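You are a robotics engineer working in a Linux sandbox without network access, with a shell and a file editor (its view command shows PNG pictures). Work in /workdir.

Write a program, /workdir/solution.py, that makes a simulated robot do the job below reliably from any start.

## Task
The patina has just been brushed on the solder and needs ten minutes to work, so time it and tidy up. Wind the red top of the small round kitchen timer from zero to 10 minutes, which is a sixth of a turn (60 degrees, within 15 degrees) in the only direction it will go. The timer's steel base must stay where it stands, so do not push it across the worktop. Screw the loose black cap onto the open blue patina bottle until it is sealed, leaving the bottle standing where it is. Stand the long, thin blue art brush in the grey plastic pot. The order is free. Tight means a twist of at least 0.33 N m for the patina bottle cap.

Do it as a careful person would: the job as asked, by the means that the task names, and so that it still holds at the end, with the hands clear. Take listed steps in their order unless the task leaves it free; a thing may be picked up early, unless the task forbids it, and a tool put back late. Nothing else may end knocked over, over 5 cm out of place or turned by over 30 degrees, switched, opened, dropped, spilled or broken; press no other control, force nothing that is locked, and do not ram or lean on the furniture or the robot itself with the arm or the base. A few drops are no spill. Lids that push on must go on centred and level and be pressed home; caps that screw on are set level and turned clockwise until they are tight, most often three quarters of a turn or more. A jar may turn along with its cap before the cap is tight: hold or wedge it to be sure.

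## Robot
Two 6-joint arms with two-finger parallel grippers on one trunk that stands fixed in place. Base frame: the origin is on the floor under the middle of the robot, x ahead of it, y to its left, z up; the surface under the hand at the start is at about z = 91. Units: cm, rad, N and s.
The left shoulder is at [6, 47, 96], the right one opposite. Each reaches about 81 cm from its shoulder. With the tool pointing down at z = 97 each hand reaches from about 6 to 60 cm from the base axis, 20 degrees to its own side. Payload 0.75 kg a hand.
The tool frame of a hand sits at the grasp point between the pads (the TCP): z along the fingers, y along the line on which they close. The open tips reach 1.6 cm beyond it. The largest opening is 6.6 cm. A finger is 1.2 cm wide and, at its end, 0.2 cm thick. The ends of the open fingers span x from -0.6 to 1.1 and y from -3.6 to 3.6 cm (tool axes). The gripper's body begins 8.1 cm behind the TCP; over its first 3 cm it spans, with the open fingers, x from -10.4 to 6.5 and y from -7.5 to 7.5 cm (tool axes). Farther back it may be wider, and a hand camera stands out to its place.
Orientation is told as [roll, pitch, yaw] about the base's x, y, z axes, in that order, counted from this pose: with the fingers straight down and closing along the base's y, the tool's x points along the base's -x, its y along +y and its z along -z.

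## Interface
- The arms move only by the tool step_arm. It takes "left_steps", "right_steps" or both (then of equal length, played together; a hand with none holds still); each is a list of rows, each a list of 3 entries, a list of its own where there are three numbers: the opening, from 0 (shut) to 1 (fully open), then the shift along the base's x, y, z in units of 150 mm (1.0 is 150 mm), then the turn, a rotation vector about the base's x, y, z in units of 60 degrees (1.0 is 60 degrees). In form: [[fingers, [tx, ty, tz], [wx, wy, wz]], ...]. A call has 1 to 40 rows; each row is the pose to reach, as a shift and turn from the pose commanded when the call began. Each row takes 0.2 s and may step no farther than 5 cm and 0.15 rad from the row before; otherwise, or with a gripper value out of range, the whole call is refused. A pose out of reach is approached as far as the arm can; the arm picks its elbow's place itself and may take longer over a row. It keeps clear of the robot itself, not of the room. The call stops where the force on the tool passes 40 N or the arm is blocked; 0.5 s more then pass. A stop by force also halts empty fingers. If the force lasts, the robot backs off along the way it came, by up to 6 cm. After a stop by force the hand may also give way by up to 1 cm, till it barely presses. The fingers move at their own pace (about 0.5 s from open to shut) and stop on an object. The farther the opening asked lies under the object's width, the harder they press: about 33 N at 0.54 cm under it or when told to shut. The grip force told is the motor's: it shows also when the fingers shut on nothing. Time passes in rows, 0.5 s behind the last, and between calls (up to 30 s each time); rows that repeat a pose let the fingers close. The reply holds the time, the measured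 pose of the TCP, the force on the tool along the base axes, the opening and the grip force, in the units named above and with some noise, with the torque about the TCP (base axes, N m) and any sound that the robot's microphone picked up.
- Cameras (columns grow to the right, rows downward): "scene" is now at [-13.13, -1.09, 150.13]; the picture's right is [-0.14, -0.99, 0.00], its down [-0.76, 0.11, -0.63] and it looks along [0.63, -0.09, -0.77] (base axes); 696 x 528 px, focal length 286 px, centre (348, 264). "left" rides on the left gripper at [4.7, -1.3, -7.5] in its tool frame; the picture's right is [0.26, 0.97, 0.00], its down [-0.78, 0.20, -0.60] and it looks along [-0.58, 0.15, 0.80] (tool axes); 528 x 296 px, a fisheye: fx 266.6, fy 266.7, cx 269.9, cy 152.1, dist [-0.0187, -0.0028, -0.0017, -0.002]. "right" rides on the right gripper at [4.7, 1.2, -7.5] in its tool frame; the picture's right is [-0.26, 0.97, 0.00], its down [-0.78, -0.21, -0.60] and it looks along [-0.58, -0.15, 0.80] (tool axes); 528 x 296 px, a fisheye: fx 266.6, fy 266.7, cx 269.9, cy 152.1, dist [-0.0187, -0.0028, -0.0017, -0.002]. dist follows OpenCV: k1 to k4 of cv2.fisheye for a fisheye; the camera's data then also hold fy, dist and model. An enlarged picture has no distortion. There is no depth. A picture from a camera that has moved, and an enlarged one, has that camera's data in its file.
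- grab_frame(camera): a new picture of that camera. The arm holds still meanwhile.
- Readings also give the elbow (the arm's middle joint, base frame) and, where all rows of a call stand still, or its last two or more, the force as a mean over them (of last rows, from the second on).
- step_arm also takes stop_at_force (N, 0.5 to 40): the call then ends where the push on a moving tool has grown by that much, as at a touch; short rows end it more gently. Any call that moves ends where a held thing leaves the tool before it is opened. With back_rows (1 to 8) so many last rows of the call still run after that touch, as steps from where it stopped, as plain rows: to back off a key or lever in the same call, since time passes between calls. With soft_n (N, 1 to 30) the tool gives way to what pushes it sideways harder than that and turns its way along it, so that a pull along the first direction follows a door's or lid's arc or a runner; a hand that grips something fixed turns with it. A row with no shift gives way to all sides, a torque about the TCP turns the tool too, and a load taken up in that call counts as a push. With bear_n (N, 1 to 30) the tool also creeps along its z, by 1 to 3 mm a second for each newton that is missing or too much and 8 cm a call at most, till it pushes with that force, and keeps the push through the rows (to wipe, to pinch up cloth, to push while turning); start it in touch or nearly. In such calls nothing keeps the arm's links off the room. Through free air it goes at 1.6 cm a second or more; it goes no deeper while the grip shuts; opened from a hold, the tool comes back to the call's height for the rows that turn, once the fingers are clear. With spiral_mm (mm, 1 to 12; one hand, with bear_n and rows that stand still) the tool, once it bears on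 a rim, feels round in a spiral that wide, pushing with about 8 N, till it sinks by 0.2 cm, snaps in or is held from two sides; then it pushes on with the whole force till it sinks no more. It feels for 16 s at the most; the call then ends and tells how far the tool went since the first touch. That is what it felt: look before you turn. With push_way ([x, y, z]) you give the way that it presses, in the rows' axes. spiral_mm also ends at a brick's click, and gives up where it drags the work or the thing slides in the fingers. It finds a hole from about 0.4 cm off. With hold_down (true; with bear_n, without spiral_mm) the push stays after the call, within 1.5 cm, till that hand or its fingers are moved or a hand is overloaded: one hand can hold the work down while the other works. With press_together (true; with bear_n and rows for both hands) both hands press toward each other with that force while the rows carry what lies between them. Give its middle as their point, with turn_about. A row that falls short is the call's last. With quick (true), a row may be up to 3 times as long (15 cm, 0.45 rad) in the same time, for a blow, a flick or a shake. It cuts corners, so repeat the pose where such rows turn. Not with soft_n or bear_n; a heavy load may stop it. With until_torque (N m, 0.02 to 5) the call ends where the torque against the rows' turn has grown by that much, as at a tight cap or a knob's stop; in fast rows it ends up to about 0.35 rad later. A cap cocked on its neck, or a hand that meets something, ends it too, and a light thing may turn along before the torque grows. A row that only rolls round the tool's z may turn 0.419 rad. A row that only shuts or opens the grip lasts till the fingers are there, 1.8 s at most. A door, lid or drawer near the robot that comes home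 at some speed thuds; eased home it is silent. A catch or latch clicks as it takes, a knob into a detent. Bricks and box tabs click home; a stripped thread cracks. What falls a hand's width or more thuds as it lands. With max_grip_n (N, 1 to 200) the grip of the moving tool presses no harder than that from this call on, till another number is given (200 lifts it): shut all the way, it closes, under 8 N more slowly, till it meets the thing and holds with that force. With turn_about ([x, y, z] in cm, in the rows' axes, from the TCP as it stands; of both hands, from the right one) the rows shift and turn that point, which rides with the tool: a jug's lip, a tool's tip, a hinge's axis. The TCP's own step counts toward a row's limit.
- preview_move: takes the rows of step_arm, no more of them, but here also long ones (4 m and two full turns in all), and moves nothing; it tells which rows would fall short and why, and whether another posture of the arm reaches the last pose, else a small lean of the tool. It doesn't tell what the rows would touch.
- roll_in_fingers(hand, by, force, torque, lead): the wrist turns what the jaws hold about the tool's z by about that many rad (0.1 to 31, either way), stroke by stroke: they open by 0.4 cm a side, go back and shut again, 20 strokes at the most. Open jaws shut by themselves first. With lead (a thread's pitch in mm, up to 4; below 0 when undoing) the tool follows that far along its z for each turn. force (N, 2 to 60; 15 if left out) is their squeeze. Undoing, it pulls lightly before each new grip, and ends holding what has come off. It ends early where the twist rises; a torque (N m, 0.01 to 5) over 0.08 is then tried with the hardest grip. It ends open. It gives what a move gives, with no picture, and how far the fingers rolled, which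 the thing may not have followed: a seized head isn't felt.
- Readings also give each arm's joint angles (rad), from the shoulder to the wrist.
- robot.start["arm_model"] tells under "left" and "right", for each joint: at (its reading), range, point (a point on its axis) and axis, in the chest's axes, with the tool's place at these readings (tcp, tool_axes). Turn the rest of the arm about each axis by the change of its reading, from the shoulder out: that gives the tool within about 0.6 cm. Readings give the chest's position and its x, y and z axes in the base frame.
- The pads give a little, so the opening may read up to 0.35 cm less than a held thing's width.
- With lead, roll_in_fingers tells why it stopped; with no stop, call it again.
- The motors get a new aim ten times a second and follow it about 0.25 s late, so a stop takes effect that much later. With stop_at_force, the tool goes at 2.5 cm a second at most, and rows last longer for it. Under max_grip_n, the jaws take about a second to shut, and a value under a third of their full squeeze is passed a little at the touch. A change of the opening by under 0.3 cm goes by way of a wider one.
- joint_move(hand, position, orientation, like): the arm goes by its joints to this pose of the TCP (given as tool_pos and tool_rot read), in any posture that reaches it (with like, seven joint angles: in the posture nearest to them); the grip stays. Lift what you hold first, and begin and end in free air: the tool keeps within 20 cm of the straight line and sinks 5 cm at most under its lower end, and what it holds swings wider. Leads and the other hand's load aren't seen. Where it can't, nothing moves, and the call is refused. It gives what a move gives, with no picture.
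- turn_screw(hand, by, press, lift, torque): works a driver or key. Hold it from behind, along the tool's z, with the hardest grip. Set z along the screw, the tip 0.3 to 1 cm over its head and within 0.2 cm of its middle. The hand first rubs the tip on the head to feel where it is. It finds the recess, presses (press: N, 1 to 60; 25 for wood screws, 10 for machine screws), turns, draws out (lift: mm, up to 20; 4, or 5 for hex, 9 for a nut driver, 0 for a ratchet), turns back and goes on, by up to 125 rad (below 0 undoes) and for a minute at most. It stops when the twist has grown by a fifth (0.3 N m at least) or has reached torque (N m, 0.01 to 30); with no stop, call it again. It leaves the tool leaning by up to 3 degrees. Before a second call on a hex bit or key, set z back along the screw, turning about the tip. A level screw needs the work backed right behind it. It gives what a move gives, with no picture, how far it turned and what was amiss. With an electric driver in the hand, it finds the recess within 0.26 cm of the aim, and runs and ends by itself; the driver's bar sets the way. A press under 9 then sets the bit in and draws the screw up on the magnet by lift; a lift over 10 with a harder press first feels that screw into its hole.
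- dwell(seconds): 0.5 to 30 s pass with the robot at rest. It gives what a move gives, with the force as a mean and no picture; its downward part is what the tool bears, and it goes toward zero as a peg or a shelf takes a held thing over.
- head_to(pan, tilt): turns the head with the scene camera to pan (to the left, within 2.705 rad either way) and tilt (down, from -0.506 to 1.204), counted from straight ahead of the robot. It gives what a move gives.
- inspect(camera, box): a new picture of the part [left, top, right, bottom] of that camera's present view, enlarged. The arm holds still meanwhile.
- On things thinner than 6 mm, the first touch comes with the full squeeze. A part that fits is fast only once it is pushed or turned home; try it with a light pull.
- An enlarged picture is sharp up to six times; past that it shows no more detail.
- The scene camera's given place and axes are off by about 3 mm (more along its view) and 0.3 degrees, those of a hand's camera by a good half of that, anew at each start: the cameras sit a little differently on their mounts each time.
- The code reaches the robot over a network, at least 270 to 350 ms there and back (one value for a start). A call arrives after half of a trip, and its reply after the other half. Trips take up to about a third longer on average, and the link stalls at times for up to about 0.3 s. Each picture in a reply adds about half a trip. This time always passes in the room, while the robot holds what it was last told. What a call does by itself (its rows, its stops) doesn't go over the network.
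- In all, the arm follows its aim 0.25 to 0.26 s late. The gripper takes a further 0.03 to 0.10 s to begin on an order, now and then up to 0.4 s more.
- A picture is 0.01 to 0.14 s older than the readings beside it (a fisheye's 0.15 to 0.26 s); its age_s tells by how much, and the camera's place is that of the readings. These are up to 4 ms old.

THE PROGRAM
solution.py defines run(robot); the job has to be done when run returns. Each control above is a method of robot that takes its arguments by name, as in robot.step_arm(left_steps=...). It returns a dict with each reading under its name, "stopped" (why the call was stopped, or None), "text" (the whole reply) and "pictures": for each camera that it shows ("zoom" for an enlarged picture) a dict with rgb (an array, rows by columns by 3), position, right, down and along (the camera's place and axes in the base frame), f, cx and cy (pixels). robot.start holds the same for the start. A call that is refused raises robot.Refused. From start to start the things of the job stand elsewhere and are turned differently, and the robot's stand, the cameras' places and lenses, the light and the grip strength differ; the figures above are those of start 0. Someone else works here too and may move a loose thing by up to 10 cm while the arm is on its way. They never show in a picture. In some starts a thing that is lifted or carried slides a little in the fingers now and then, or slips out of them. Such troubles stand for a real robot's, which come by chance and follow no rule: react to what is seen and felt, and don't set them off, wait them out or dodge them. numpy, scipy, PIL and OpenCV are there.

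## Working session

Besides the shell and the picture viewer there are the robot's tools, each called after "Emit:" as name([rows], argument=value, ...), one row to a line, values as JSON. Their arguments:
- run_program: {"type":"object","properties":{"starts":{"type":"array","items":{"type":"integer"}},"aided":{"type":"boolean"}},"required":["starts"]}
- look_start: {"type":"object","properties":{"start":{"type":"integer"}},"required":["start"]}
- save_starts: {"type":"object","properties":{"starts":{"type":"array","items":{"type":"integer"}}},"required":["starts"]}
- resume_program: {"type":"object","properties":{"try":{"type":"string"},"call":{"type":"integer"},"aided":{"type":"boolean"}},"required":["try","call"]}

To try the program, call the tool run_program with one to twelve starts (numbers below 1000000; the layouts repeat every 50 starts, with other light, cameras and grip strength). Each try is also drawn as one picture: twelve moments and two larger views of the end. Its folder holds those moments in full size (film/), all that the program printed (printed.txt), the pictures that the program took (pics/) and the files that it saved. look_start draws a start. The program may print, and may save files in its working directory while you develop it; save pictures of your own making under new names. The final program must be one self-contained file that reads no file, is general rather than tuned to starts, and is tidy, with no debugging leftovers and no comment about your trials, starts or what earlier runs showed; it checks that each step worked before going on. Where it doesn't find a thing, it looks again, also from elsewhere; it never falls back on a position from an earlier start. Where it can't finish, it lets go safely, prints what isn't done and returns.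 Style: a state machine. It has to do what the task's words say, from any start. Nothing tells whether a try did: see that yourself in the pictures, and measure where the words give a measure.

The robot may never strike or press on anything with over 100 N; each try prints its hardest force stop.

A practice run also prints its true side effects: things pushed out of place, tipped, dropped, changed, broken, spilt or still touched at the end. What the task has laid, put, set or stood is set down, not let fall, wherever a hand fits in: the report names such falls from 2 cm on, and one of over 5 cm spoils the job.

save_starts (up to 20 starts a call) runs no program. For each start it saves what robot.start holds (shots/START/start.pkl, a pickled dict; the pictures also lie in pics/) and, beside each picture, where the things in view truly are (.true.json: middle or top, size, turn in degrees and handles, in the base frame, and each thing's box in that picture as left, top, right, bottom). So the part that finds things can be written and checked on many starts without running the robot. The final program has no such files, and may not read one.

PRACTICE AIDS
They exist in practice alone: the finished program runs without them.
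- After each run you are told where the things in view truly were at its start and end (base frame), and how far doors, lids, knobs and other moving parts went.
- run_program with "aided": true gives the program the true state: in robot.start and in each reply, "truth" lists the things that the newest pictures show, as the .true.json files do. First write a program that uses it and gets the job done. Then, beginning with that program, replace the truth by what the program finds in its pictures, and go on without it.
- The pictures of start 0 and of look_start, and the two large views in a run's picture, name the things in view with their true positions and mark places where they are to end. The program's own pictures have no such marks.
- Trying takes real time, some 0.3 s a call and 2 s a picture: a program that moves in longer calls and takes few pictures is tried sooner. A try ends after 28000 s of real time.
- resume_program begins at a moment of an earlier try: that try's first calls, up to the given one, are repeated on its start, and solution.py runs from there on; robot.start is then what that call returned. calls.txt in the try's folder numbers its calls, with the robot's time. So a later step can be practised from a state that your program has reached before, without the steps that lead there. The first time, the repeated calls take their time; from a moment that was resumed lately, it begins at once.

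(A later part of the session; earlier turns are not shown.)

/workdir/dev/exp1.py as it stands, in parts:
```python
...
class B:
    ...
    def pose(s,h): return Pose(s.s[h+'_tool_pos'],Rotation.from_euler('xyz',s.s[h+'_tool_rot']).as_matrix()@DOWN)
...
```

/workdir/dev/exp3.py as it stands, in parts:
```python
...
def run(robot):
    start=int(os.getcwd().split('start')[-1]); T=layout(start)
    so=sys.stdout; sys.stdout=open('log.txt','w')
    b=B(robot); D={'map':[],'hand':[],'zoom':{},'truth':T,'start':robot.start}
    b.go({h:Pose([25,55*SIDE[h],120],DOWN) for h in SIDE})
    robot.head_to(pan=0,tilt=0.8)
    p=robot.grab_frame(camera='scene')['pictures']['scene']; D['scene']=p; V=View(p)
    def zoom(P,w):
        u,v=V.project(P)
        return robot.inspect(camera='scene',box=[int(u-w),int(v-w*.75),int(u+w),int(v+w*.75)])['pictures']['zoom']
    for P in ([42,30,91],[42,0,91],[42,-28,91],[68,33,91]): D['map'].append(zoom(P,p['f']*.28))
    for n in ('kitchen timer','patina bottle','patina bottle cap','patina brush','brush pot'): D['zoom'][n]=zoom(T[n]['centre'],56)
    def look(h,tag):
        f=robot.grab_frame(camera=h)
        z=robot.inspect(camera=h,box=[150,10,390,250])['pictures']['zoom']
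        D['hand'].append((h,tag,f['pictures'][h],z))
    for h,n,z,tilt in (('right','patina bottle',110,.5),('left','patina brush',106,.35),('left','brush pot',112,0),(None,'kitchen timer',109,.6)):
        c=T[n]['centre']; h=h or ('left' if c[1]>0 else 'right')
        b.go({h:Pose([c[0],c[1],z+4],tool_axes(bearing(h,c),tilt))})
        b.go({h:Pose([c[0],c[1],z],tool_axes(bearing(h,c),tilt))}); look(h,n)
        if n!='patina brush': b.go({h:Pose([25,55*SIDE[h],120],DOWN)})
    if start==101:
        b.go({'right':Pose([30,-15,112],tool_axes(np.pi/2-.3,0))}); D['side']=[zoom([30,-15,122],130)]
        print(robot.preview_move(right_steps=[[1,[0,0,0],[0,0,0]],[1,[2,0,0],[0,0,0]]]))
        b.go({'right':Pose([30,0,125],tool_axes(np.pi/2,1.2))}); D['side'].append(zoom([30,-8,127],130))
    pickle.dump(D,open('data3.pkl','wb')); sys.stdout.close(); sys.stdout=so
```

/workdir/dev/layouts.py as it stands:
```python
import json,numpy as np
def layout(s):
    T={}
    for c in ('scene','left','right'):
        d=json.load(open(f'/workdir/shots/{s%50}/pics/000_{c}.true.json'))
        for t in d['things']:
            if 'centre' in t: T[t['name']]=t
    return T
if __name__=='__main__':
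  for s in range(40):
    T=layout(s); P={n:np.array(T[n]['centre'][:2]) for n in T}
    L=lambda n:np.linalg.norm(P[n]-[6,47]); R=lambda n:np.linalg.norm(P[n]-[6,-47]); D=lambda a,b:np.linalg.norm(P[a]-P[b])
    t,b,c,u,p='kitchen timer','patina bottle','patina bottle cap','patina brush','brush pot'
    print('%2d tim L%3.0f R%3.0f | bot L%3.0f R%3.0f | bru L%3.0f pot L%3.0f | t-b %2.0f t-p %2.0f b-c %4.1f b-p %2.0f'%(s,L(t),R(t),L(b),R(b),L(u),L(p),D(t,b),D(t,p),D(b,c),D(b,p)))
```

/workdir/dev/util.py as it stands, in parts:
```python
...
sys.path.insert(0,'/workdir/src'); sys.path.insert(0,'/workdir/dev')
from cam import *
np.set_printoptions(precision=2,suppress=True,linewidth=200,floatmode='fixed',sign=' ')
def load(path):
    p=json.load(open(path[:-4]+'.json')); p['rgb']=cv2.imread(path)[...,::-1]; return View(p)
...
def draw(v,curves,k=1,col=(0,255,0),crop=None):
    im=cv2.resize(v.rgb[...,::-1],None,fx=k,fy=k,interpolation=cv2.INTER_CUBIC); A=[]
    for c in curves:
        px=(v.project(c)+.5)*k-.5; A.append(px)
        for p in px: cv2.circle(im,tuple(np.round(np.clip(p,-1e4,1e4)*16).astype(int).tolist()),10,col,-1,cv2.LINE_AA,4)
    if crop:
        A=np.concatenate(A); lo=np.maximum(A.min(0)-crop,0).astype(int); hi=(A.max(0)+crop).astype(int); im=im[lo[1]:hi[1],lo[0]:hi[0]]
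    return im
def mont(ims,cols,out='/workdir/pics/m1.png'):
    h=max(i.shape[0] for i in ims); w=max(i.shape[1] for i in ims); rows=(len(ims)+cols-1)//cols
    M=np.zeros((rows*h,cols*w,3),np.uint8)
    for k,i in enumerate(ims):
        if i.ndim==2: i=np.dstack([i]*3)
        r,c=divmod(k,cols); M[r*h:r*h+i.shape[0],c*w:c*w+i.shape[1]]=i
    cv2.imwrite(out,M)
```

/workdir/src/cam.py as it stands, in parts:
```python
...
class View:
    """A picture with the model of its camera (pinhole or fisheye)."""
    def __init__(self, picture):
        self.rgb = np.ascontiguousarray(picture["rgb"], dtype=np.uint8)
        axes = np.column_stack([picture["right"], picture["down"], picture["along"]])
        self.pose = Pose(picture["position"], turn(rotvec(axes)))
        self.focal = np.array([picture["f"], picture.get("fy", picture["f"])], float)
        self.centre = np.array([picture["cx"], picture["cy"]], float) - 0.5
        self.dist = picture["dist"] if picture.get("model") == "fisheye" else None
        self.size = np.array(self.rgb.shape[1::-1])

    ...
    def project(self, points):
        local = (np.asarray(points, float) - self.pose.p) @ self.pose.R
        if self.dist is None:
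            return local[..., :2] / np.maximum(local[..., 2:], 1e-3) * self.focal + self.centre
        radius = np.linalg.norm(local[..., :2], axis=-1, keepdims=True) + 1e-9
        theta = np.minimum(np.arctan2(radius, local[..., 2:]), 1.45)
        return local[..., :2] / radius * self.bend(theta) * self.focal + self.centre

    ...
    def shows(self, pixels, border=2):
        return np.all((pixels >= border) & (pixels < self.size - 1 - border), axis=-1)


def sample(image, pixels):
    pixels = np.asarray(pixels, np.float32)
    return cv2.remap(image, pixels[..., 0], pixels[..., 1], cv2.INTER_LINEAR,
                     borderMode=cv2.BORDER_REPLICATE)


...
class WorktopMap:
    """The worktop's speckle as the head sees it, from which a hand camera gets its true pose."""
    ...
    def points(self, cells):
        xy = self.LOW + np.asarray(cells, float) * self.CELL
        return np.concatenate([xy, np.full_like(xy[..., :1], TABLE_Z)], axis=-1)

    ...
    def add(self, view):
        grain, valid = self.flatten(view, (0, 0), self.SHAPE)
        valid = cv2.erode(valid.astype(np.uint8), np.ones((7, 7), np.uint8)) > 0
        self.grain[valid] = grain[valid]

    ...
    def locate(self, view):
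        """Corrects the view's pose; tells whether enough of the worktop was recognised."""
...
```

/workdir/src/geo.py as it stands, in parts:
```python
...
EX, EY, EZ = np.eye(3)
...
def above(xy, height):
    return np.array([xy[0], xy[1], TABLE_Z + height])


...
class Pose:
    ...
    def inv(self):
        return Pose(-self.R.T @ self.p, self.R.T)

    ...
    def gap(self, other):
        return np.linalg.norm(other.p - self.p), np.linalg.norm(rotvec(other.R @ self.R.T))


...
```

View /workdir/pics/m1.png

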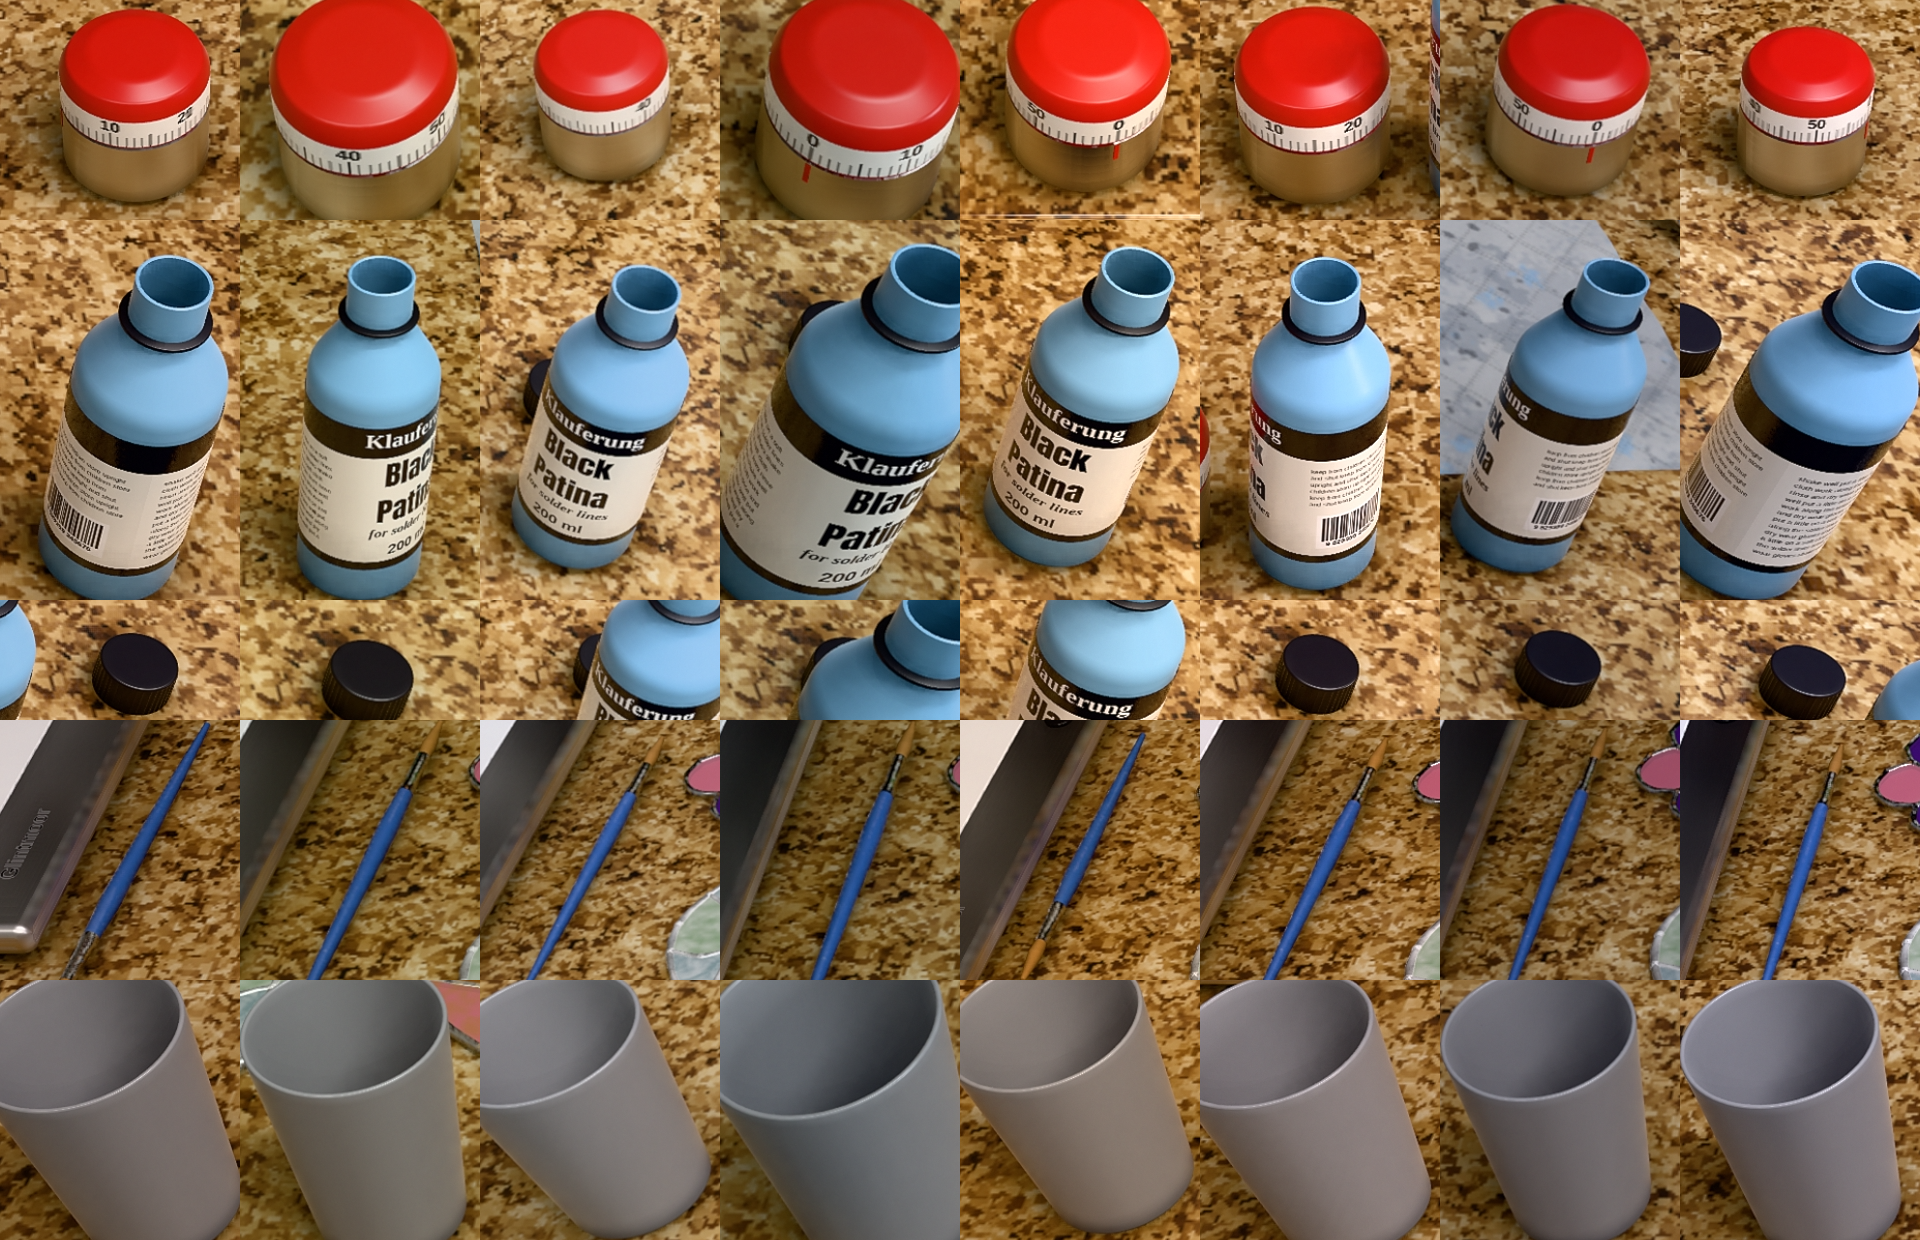

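View /workdir/pics/m2.png

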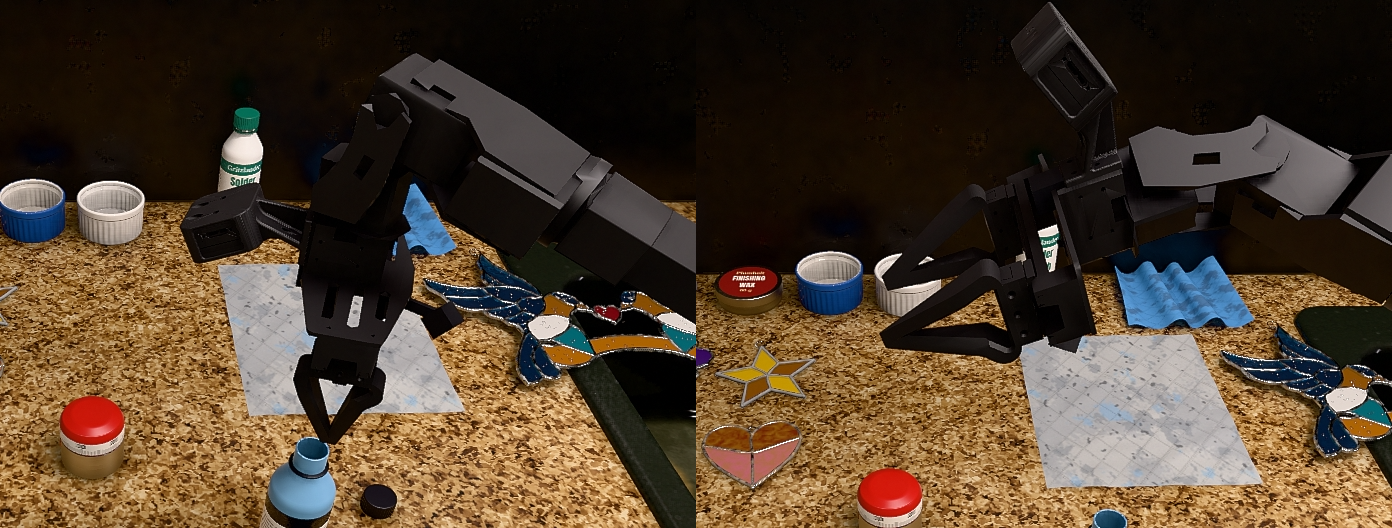

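```bash
cd /workdir/dev; cat > t.py <<'E'
from util import *
from layouts import layout
def wb(rgb):
    p=rgb[::3,::3].reshape(-1,3).astype(np.float32)+1; r,g,b=p.T
    m=(r>1.35*b)&(g>.58*r)&(g<1.0*r)&(g>1.15*b)&(r>50)
    return np.median(p[m],0)
S={}
for s in range(40):
    st=pickle.load(open(f'../shots/{s}/start.pkl','rb')); T=layout(s)
    for c,p in st['pictures'].items():
        v=View(p); w=wb(v.rgb); S.setdefault((c=='scene','granite'),[]).append([*w,np.log(w[2]/w[0]),np.log(w[0]/w[1]),np.log(w[2]/w[1])])
        for t in json.load(open(f'../shots/{s}/pics/000_{c}.true.json'))['things']:
            if 'box' not in t or t['name'] not in ('timer dial','brush pot','patina bottle cap','patina bottle'): continue
            b=t['box']; u=np.array([(b[0]+b[2])/2,(b[1]+b[3])/2])
            if t['name']=='patina bottle':
                if c!='scene': continue
                u=v.project(above(t['centre'],9.3))
            if not v.shows(u): continue
            col=v.rgb[int(u[1])-1:int(u[1])+2,int(u[0])-1:int(u[0])+2].reshape(-1,3).mean(0)/w*[180,135,80]
            if col.max()<60 and 'cap' not in t['name']: continue
            l=np.log(col+15); S.setdefault((c=='scene',t['name']),[]).append([*col,l[2]-l[0],l[0]-l[1],l[2]-l[1]])
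for k,v in sorted(S.items()):
    print(k,len(v)); print(np.percentile(v,[0,10,50,90,100],axis=0).T.round(2).tolist())
ims=[]
for f in sorted(glob.glob('../runs/007*/data3.pkl'))[1:6]:
    D=pickle.load(open(f,'rb'))
    ims+=[x[2]['rgb'][...,::-1] for x in D['hand']]
mont([cv2.resize(i,None,fx=.8,fy=.8) for i in ims],4)
E
python3 t.py
```

```text
(False, 'brush pot') 47
[[56.13, 69.6, 126.13, 144.47, 156.37], [53.3, 62.55, 114.1, 136.7, 145.18], [46.22, 63.6, 106.67, 131.88, 139.93], [-0.37, -0.21, -0.12, 0.01, 0.11], [0.02, 0.03, 0.07, 0.12, 0.18], [-0.19, -0.09, -0.06, 0.04, 0.15]]
(False, 'granite') 80
[[109.0, 148.4, 175.0, 207.0, 225.0], [82.0, 111.0, 132.0, 162.3, 173.0], [47.0, 63.6, 80.5, 105.4, 123.0], [-0.98, -0.89, -0.76, -0.64, -0.54], [0.19, 0.23, 0.27, 0.32, 0.37], [-0.69, -0.59, -0.49, -0.4, -0.32]]
(False, 'patina bottle cap') 65
[[0.14, 33.34, 58.85, 71.19, 76.74], [0.0, 28.77, 53.49, 66.83, 74.0], [0.0, 36.78, 57.11, 69.99, 75.04], [-0.64, -0.1, -0.02, 0.08, 0.12], [-0.01, 0.03, 0.07, 0.12, 0.37], [-0.32, -0.02, 0.04, 0.14, 0.2]]
(False, 'timer dial') 46
[[108.05, 204.35, 228.51, 263.66, 291.68], [19.02, 29.91, 45.71, 128.12, 251.8], [5.79, 19.28, 38.15, 123.99, 239.76], [-2.09, -1.88, -1.54, -0.7, -0.16], [0.12, 0.69, 1.4, 1.62, 1.71], [-0.49, -0.32, -0.13, -0.02, 0.1]]
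(True, 'brush pot') 40
[[79.38, 121.51, 134.26, 149.55, 160.66], [75.98, 114.58, 128.92, 144.44, 152.39], [87.24, 113.04, 131.62, 149.61, 175.04], [-0.18, -0.08, -0.01, 0.08, 0.13], [-0.01, 0.02, 0.04, 0.06, 0.11], [-0.08, -0.02, 0.03, 0.1, 0.13]]
(True, 'granite') 40
[[116.0, 121.9, 143.0, 161.1, 177.0], [88.0, 91.9, 109.5, 119.2, 126.0], [48.5, 51.0, 63.0, 72.1, 76.0], [-0.98, -0.92, -0.83, -0.75, -0.68], [0.21, 0.24, 0.28, 0.33, 0.37], [-0.64, -0.63, -0.55, -0.49, -0.45]]
(True, 'patina bottle') 37
[[101.38, 124.87, 148.57, 168.41, 176.71], [161.29, 183.43, 211.44, 237.22, 253.74], [203.47, 236.51, 271.45, 309.28, 347.65], [0.41, 0.47, 0.56, 0.66, 0.67], [-0.42, -0.36, -0.32, -0.29, -0.24], [0.14, 0.18, 0.24, 0.3, 0.31]]
(True, 'patina bottle cap') 35
[[24.0, 27.32, 34.13, 54.18, 69.89], [20.75, 24.33, 32.27, 49.32, 63.1], [29.35, 36.62, 44.81, 62.35, 69.44], [-0.28, -0.03, 0.14, 0.27, 0.4], [-0.05, -0.01, 0.07, 0.15, 0.2], [-0.09, 0.12, 0.23, 0.32, 0.43]]
(True, 'timer dial') 40
[[218.78, 233.7, 252.52, 274.9, 287.87], [23.26, 33.82, 45.32, 79.99, 89.51], [11.79, 25.54, 41.5, 70.49, 92.92], [-2.2, -1.88, -1.53, -1.18, -0.99], [0.95, 1.11, 1.44, 1.69, 1.82], [-0.41, -0.23, -0.08, 0.02, 0.07]]
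```

View /workdir/pics/m1.png

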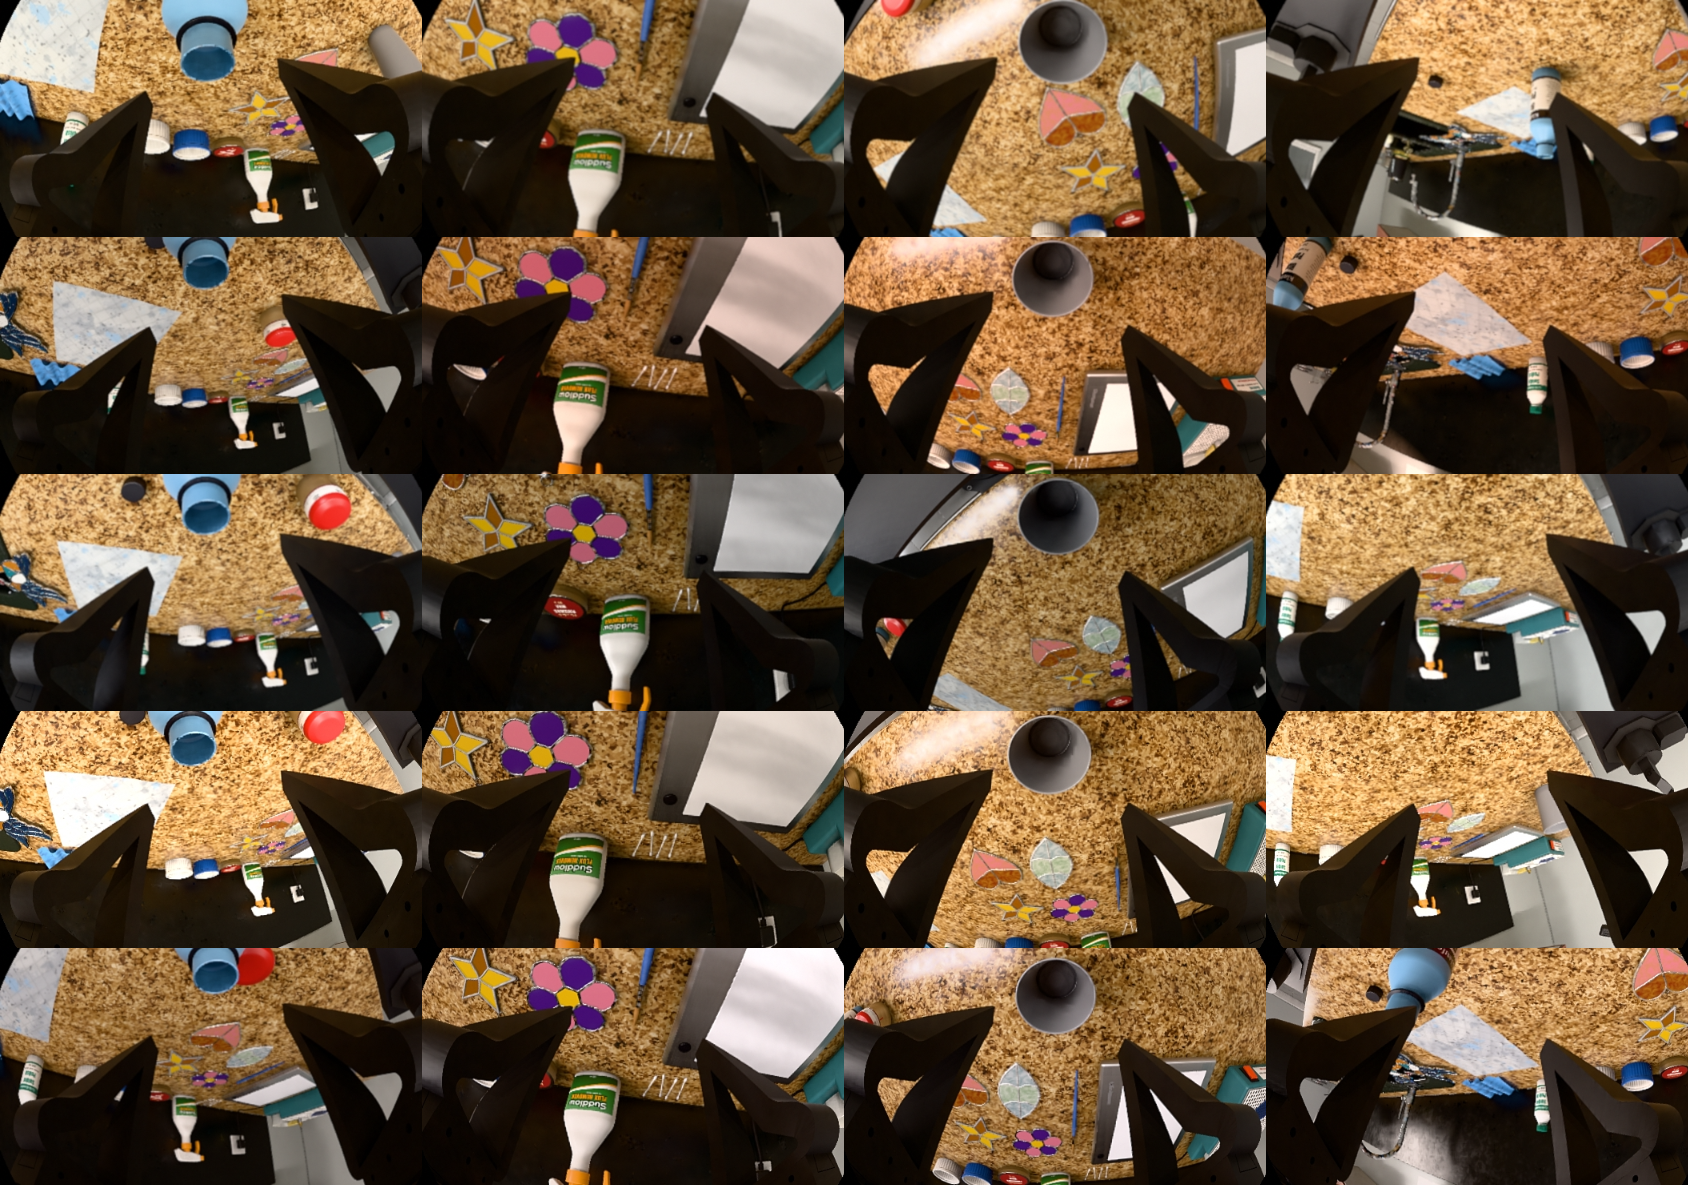

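```bash
cd /workdir; cat > src/things.py <<'E'
from cam import *  # DEV

# ---------------------------------------------------------------- finding the things


def ramp(value, low, high):
    return np.clip((value - low) / (high - low), 0.0, 1.0)


def hues(view):
    """How much each pixel has of each thing's colour, after balancing on the worktop's brown."""
    if view.hues is None:
        pixels = view.rgb[::3, ::3].reshape(-1, 3).astype(np.float32)
        r, g, b = pixels.T
        brown = (r > 1.35 * b) & (g > 0.58 * r) & (g < r) & (g > 1.15 * b) & (r > 50)
        neutral = np.float32([180, 135, 80])
        gain = neutral / (np.median(pixels[brown], axis=0) + 1) if brown.sum() > 300 else np.float32(1)
        balanced = cv2.GaussianBlur(view.rgb.astype(np.float32) * gain, (0, 0), 0.6)
        r, g, b = np.log(balanced + 15).transpose(2, 0, 1)
        view.hues = {
            "red": ramp(r - g, 0.5, 1.1) * ramp(b - g, -0.9, -0.5),
            "blue": ramp(b - r, 0.05, 0.45) * ramp(g - r, 0.0, 0.15) * ramp(b, 3.8, 4.3),
            "grey": ramp(b - r, -0.6, -0.25) * ramp(b - r, 0.45, 0.25) * ramp(abs(r - g), 0.3, 0.18)
                    * ramp(g, 3.9, 4.3) * ramp(g, 5.55, 5.25),
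            "black": ramp(np.maximum(balanced[..., 0], balanced[..., 2]), 135, 55),
            "shade": ramp(g, 5.5, 4.2),
        }
    return view.hues


class Round:
    """An upright thing of revolution: convex parts, each a colour and rings (radius, height)."""

    def __init__(self, radius, height, parts):
        self.radius, self.height, self.parts = radius, height, parts


SHAPES = {
    "timer": Round(3.1, 6.2, [("red", [(3.1, 4.75), (2.9, 5.6), (2.0, 6.2)])]),
    "cap": Round(1.55, 1.6, [("black", [(1.55, 0.0), (1.55, 1.6)])]),
    "pot": Round(3.7, 10.0, [("grey", [(2.6, 0.2), (3.65, 10.0)])]),
    "bottle": Round(2.6, 14.8, [("blue", [(2.6, 8.7), (2.6, 10.3), (1.5, 12.3)]),
                                ("blue", [(1.25, 13.0), (1.25, 14.8)]),
                                ("black", [(1.55, 12.7), (1.55, 12.9)]),
                                ("shade", [(1.1, 14.8)])]),
}


def circle(xy, radius, height, count=48):
    angles = np.arange(count) * 2 * np.pi / count
    return above(xy, height) + radius * np.column_stack([np.cos(angles), np.sin(angles), 0 * angles])


def outline(view, points, count=48):
    """Evenly spaced points on the outline of a convex solid, and its normals in the picture."""
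    pixels = view.project(points)
    order = cv2.convexHull(pixels.astype(np.float32), returnPoints=False).ravel()
    order = np.append(order, order[0])
    run = np.append(0, np.cumsum(np.linalg.norm(np.diff(pixels[order], axis=0), axis=1)))
    steps = np.arange(count) * run[-1] / count
    edge = np.column_stack([np.interp(steps, run, axis) for axis in points[order].T])
    pixels = view.project(edge)
    tangent = np.roll(pixels, -1, axis=0) - np.roll(pixels, 1, axis=0)
    normals = tangent[:, ::-1] * (1, -1)
    return edge, normals / (np.linalg.norm(normals, axis=1, keepdims=True) + 1e-9)


def edge_strength(image, pixels, normals, offsets, width):
    """How much the image drops from inside to outside at each offset along each normal."""
    def at(shift):
        return sample(image, pixels[:, None] + normals[:, None] * (offsets + shift)[None, :, None])

    return sum(at(-k * width) - at(k * width) for k in (0.35, 0.7, 1.0)) / 3


def fit_round(view, shape, xy, search=1.5):
    """Fits a shape's outline near xy. Gives its place and the share of the outline that is seen."""
    xy = np.array(xy[:2], float)
    per_cm = view.focal[0] / np.linalg.norm(above(xy, shape.height) - view.pose.p)
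    width = max(2.0, 0.12 * per_cm)
    for reach in (search, 0.25, 0.06):
        steps = np.linspace(-reach, reach, 25)
        shifts = np.stack(np.meshgrid(steps, steps), axis=-1).reshape(-1, 2)
        offsets = np.linspace(-2.5, 2.5, 121) * reach * per_cm
        scores = []
        for colour, rings in shape.parts:
            edge, normals = outline(view, np.vstack([circle(xy, *ring) for ring in rings]))
            pixels = view.project(edge)
            strength = edge_strength(hues(view)[colour], pixels, normals, offsets,
                                     max(width, reach * per_cm / 6))
            strength *= view.shows(pixels)[:, None]
            slope = np.column_stack([np.sum((view.project(edge + 0.1 * axis) - pixels) * normals, axis=1)
                                     for axis in (EX, EY)]) / 0.1
            index = np.clip(np.round(slope @ shifts.T / (offsets[1] - offsets[0])) + 60, 0, 120)
            scores.append(np.take_along_axis(strength, index.astype(int), axis=1))
        scores = np.maximum(np.vstack(scores), 0)
        best = np.argmax(scores.sum(axis=0))
        xy = xy + shifts[best]
    return xy, float(np.mean(scores[:, best] > 0.22))

E
sed -i 's/        self.size = np.array(self.rgb.shape\[1::-1\])/&\n        self.hues = None/' src/cam.py
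cd dev; sed -i 's/from cam import/from things import/' util.py; cat > t_cal.py <<'E'
from util import *
from scipy.optimize import minimize
N={'timer':'kitchen timer','bottle':'patina bottle','cap':'patina bottle cap','pot':'brush pot'}
DS=[pickle.load(open(f,'rb')) for f in sorted(glob.glob('../runs/007*/data3.pkl'))]
for D in DS:
    M=WorktopMap()
    for p in D['map']: M.add(View(p))
    D['V']={n:[View(D['zoom'][N[n]])] for n in N}; o=''
    for h,tag,f,z in D['hand']:
        v=View(f); g=v.pose; ok=M.locate(v); o+=f'{int(ok)} {M.info} {np.degrees(g.gap(v.pose)[1]):.1f} | '
        w=View(z); w.pose=v.pose@g.inv()@w.pose
        for n in ('bottle','pot'):
            if N[n]==tag and ok: D['V'][n]+=[v,w]
    print(o)
ims=[]
for n,sh in SHAPES.items():
    for it in range(3):
        F=[]
        for D in DS:
            tr=np.array(D['truth'][N[n]]['centre'][:2]); o=''
            for k,v in enumerate(D['V'][n]):
                xy,q=fit_round(v,sh,tr); o+=f'{xy-tr} {q:.2f} | '
                if k==0: xy0=xy
                if q>.5 and k==0: F.append((v,xy))
            if it==2: print(n,o)
        for colour,rings in sh.parts:
            fixed=[(i,j) for i,r in enumerate(rings) for j in (1,) if r[1] in (sh.height,)]
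            x0=np.array(rings,float)
            def mk(x):
                x=x0+x.reshape(x0.shape)
                for ij in fixed: x[ij]=x0[ij]
                return x
            def cost(x):
                c=0
                for v,xy in F:
                    e,nr=outline(v,np.vstack([circle(xy,*r) for r in mk(x)]),96)
                    c+=np.maximum(edge_strength(hues(v)[colour],v.project(e),nr,np.zeros(1),3.),0).mean()
                return -c
            r=minimize(cost,np.zeros(x0.size),method='Nelder-Mead',options=dict(initial_simplex=np.r_[np.zeros((1,x0.size)),np.eye(x0.size)*.1],maxfev=250))
            rings[:]=[tuple(a) for a in mk(r.x).round(2).tolist()]
    print(n,sh.parts)
    for v,xy in (F[0],F[-2]): ims.append(draw(v,[outline(v,np.vstack([circle(xy,*r) for r in rings]))[0] for c,rings in sh.parts],2 if n!='pot' else 1.3,crop=20))
mont(ims,4)
E
python3 t_cal.py
```

```text
1 (292, 278, 0.0012) 3.2 | 1 (166, 144, 0.0008) 2.3 | 1 (245, 189, 0.0007) 1.9 | 1 (357, 313, 0.0008) 2.1 | 
1 (241, 210, 0.0013) 3.2 | 1 (153, 100, 0.0012) 1.6 | 1 (212, 167, 0.0008) 1.8 | 1 (296, 263, 0.0006) 1.8 | 
1 (302, 282, 0.0007) 1.5 | 1 (194, 128, 0.0012) 2.0 | 1 (205, 171, 0.0009) 1.8 | 1 (324, 269, 0.001) 2.1 | 
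1 (268, 247, 0.0011) 1.9 | 1 (203, 151, 0.0008) 3.1 | 1 (260, 208, 0.0006) 3.0 | 1 (316, 301, 0.0009) 2.1 | 
1 (311, 295, 0.0007) 4.8 | 1 (155, 111, 0.0013) 4.1 | 1 (222, 173, 0.0015) 3.8 | 1 (330, 314, 0.0004) 4.9 | 
1 (327, 293, 0.0011) 3.3 | 1 (189, 139, 0.0009) 1.5 | 1 (226, 167, 0.0007) 2.3 | 1 (309, 288, 0.0008) 2.7 | 
1 (237, 203, 0.0009) 2.0 | 1 (197, 142, 0.0009) 3.4 | 1 (264, 215, 0.0007) 3.4 | 1 (311, 280, 0.0006) 2.1 | 
1 (223, 213, 0.0008) 2.7 | 1 (182, 121, 0.0009) 3.2 | 1 (247, 191, 0.0008) 3.5 | 1 (191, 132, 0.0013) 2.6 | 
timer [-0.26 -0.27] 0.92 | 
timer [-0.25 -0.02] 0.90 | 
timer [ 0.34  0.22] 1.00 | 
timer [-0.34 -0.15] 0.85 | 
timer [ 0.64 -0.04] 0.73 | 
timer [-0.24  0.37] 0.94 | 
timer [ 0.17  0.19] 0.92 | 
timer [-0.65  0.17] 1.00 | 
timer [('red', [(3.1, 4.81), (2.86, 5.46), (1.83, 6.2)])]
cap [-0.56 -0.31] 0.92 | 
cap [-0.80  0.24] 0.90 | 
cap [ 0.03  0.04] 0.31 | 
cap [-0.83  0.18] 0.25 | 
cap [-0.88  0.08] 0.29 | 
cap [-0.43  0.62] 0.92 | 
cap [-0.05  0.36] 0.90 | 
cap [-0.87  0.56] 0.85 | 
cap [('black', [(1.56, 0.15), (1.52, 1.6)])]
pot [-0.77 -0.45] 0.67 | [-0.47 -0.16] 0.90 | [-0.40 -0.12] 0.77 | 
pot [-0.71 -0.36] 0.79 | [-0.40 -0.20] 0.85 | [-0.40 -0.21] 0.90 | 
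pot [-0.30  0.17] 0.69 | [-0.15  0.56] 0.54 | [-0.09  0.60] 0.58 | 
pot [-0.52 -0.69] 0.77 | [-0.27 -0.46] 0.88 | [-0.27 -0.49] 0.83 | 
pot [ 0.33 -0.04] 0.67 | [ 0.62  0.34] 0.56 | [ 0.61  0.35] 0.54 | 
pot [-0.73 -0.12] 0.83 | [-0.46  0.13] 1.00 | [-0.43  0.16] 0.85 | 
pot [-0.42  0.05] 0.79 | [-0.10  0.22] 0.75 | [-0.05  0.25] 0.81 | 
pot [-0.67 -0.08] 0.83 | [-0.64  0.01] 0.92 | [-0.61  0.03] 0.81 | 
pot [('grey', [(2.83, 0.5), (3.68, 10.0)])]
bottle [-0.41 -0.34] 0.87 | [-0.55 -0.25] 0.56 | [-0.56 -0.25] 0.64 | 
bottle [-0.84 -0.08] 0.86 | [-0.91 -0.05] 0.70 | [-0.88 -0.03] 0.73 | 
bottle [ 0.04 -0.06] 0.85 | [-0.02  0.03] 0.61 | [-0.02  0.05] 0.66 | 
bottle [-0.69  0.15] 0.84 | [-0.76  0.05] 0.70 | [-0.73  0.08] 0.70 | 
bottle [ 0.46 -0.09] 0.88 | [ 0.46 -0.04] 0.64 | [ 0.50  0.00] 0.71 | 
bottle [-0.45  0.37] 0.84 | [-0.56  0.33] 0.53 | [-0.55  0.36] 0.57 | 
bottle [-0.03  0.33] 0.86 | [-0.07  0.31] 0.57 | [-0.07  0.31] 0.64 | 
bottle [-0.70  0.50] 0.83 | [-0.82  0.48] 0.58 | [-0.81  0.49] 0.71 | 
bottle [('blue', [(2.53, 9.5), (2.5, 10.57), (1.66, 12.04)]), ('blue', [(1.23, 13.18), (1.2, 14.8)]), ('black', [(1.31, 12.87), (1.55, 13.09)]), ('shade', [(1.09, 14.8)])]
```

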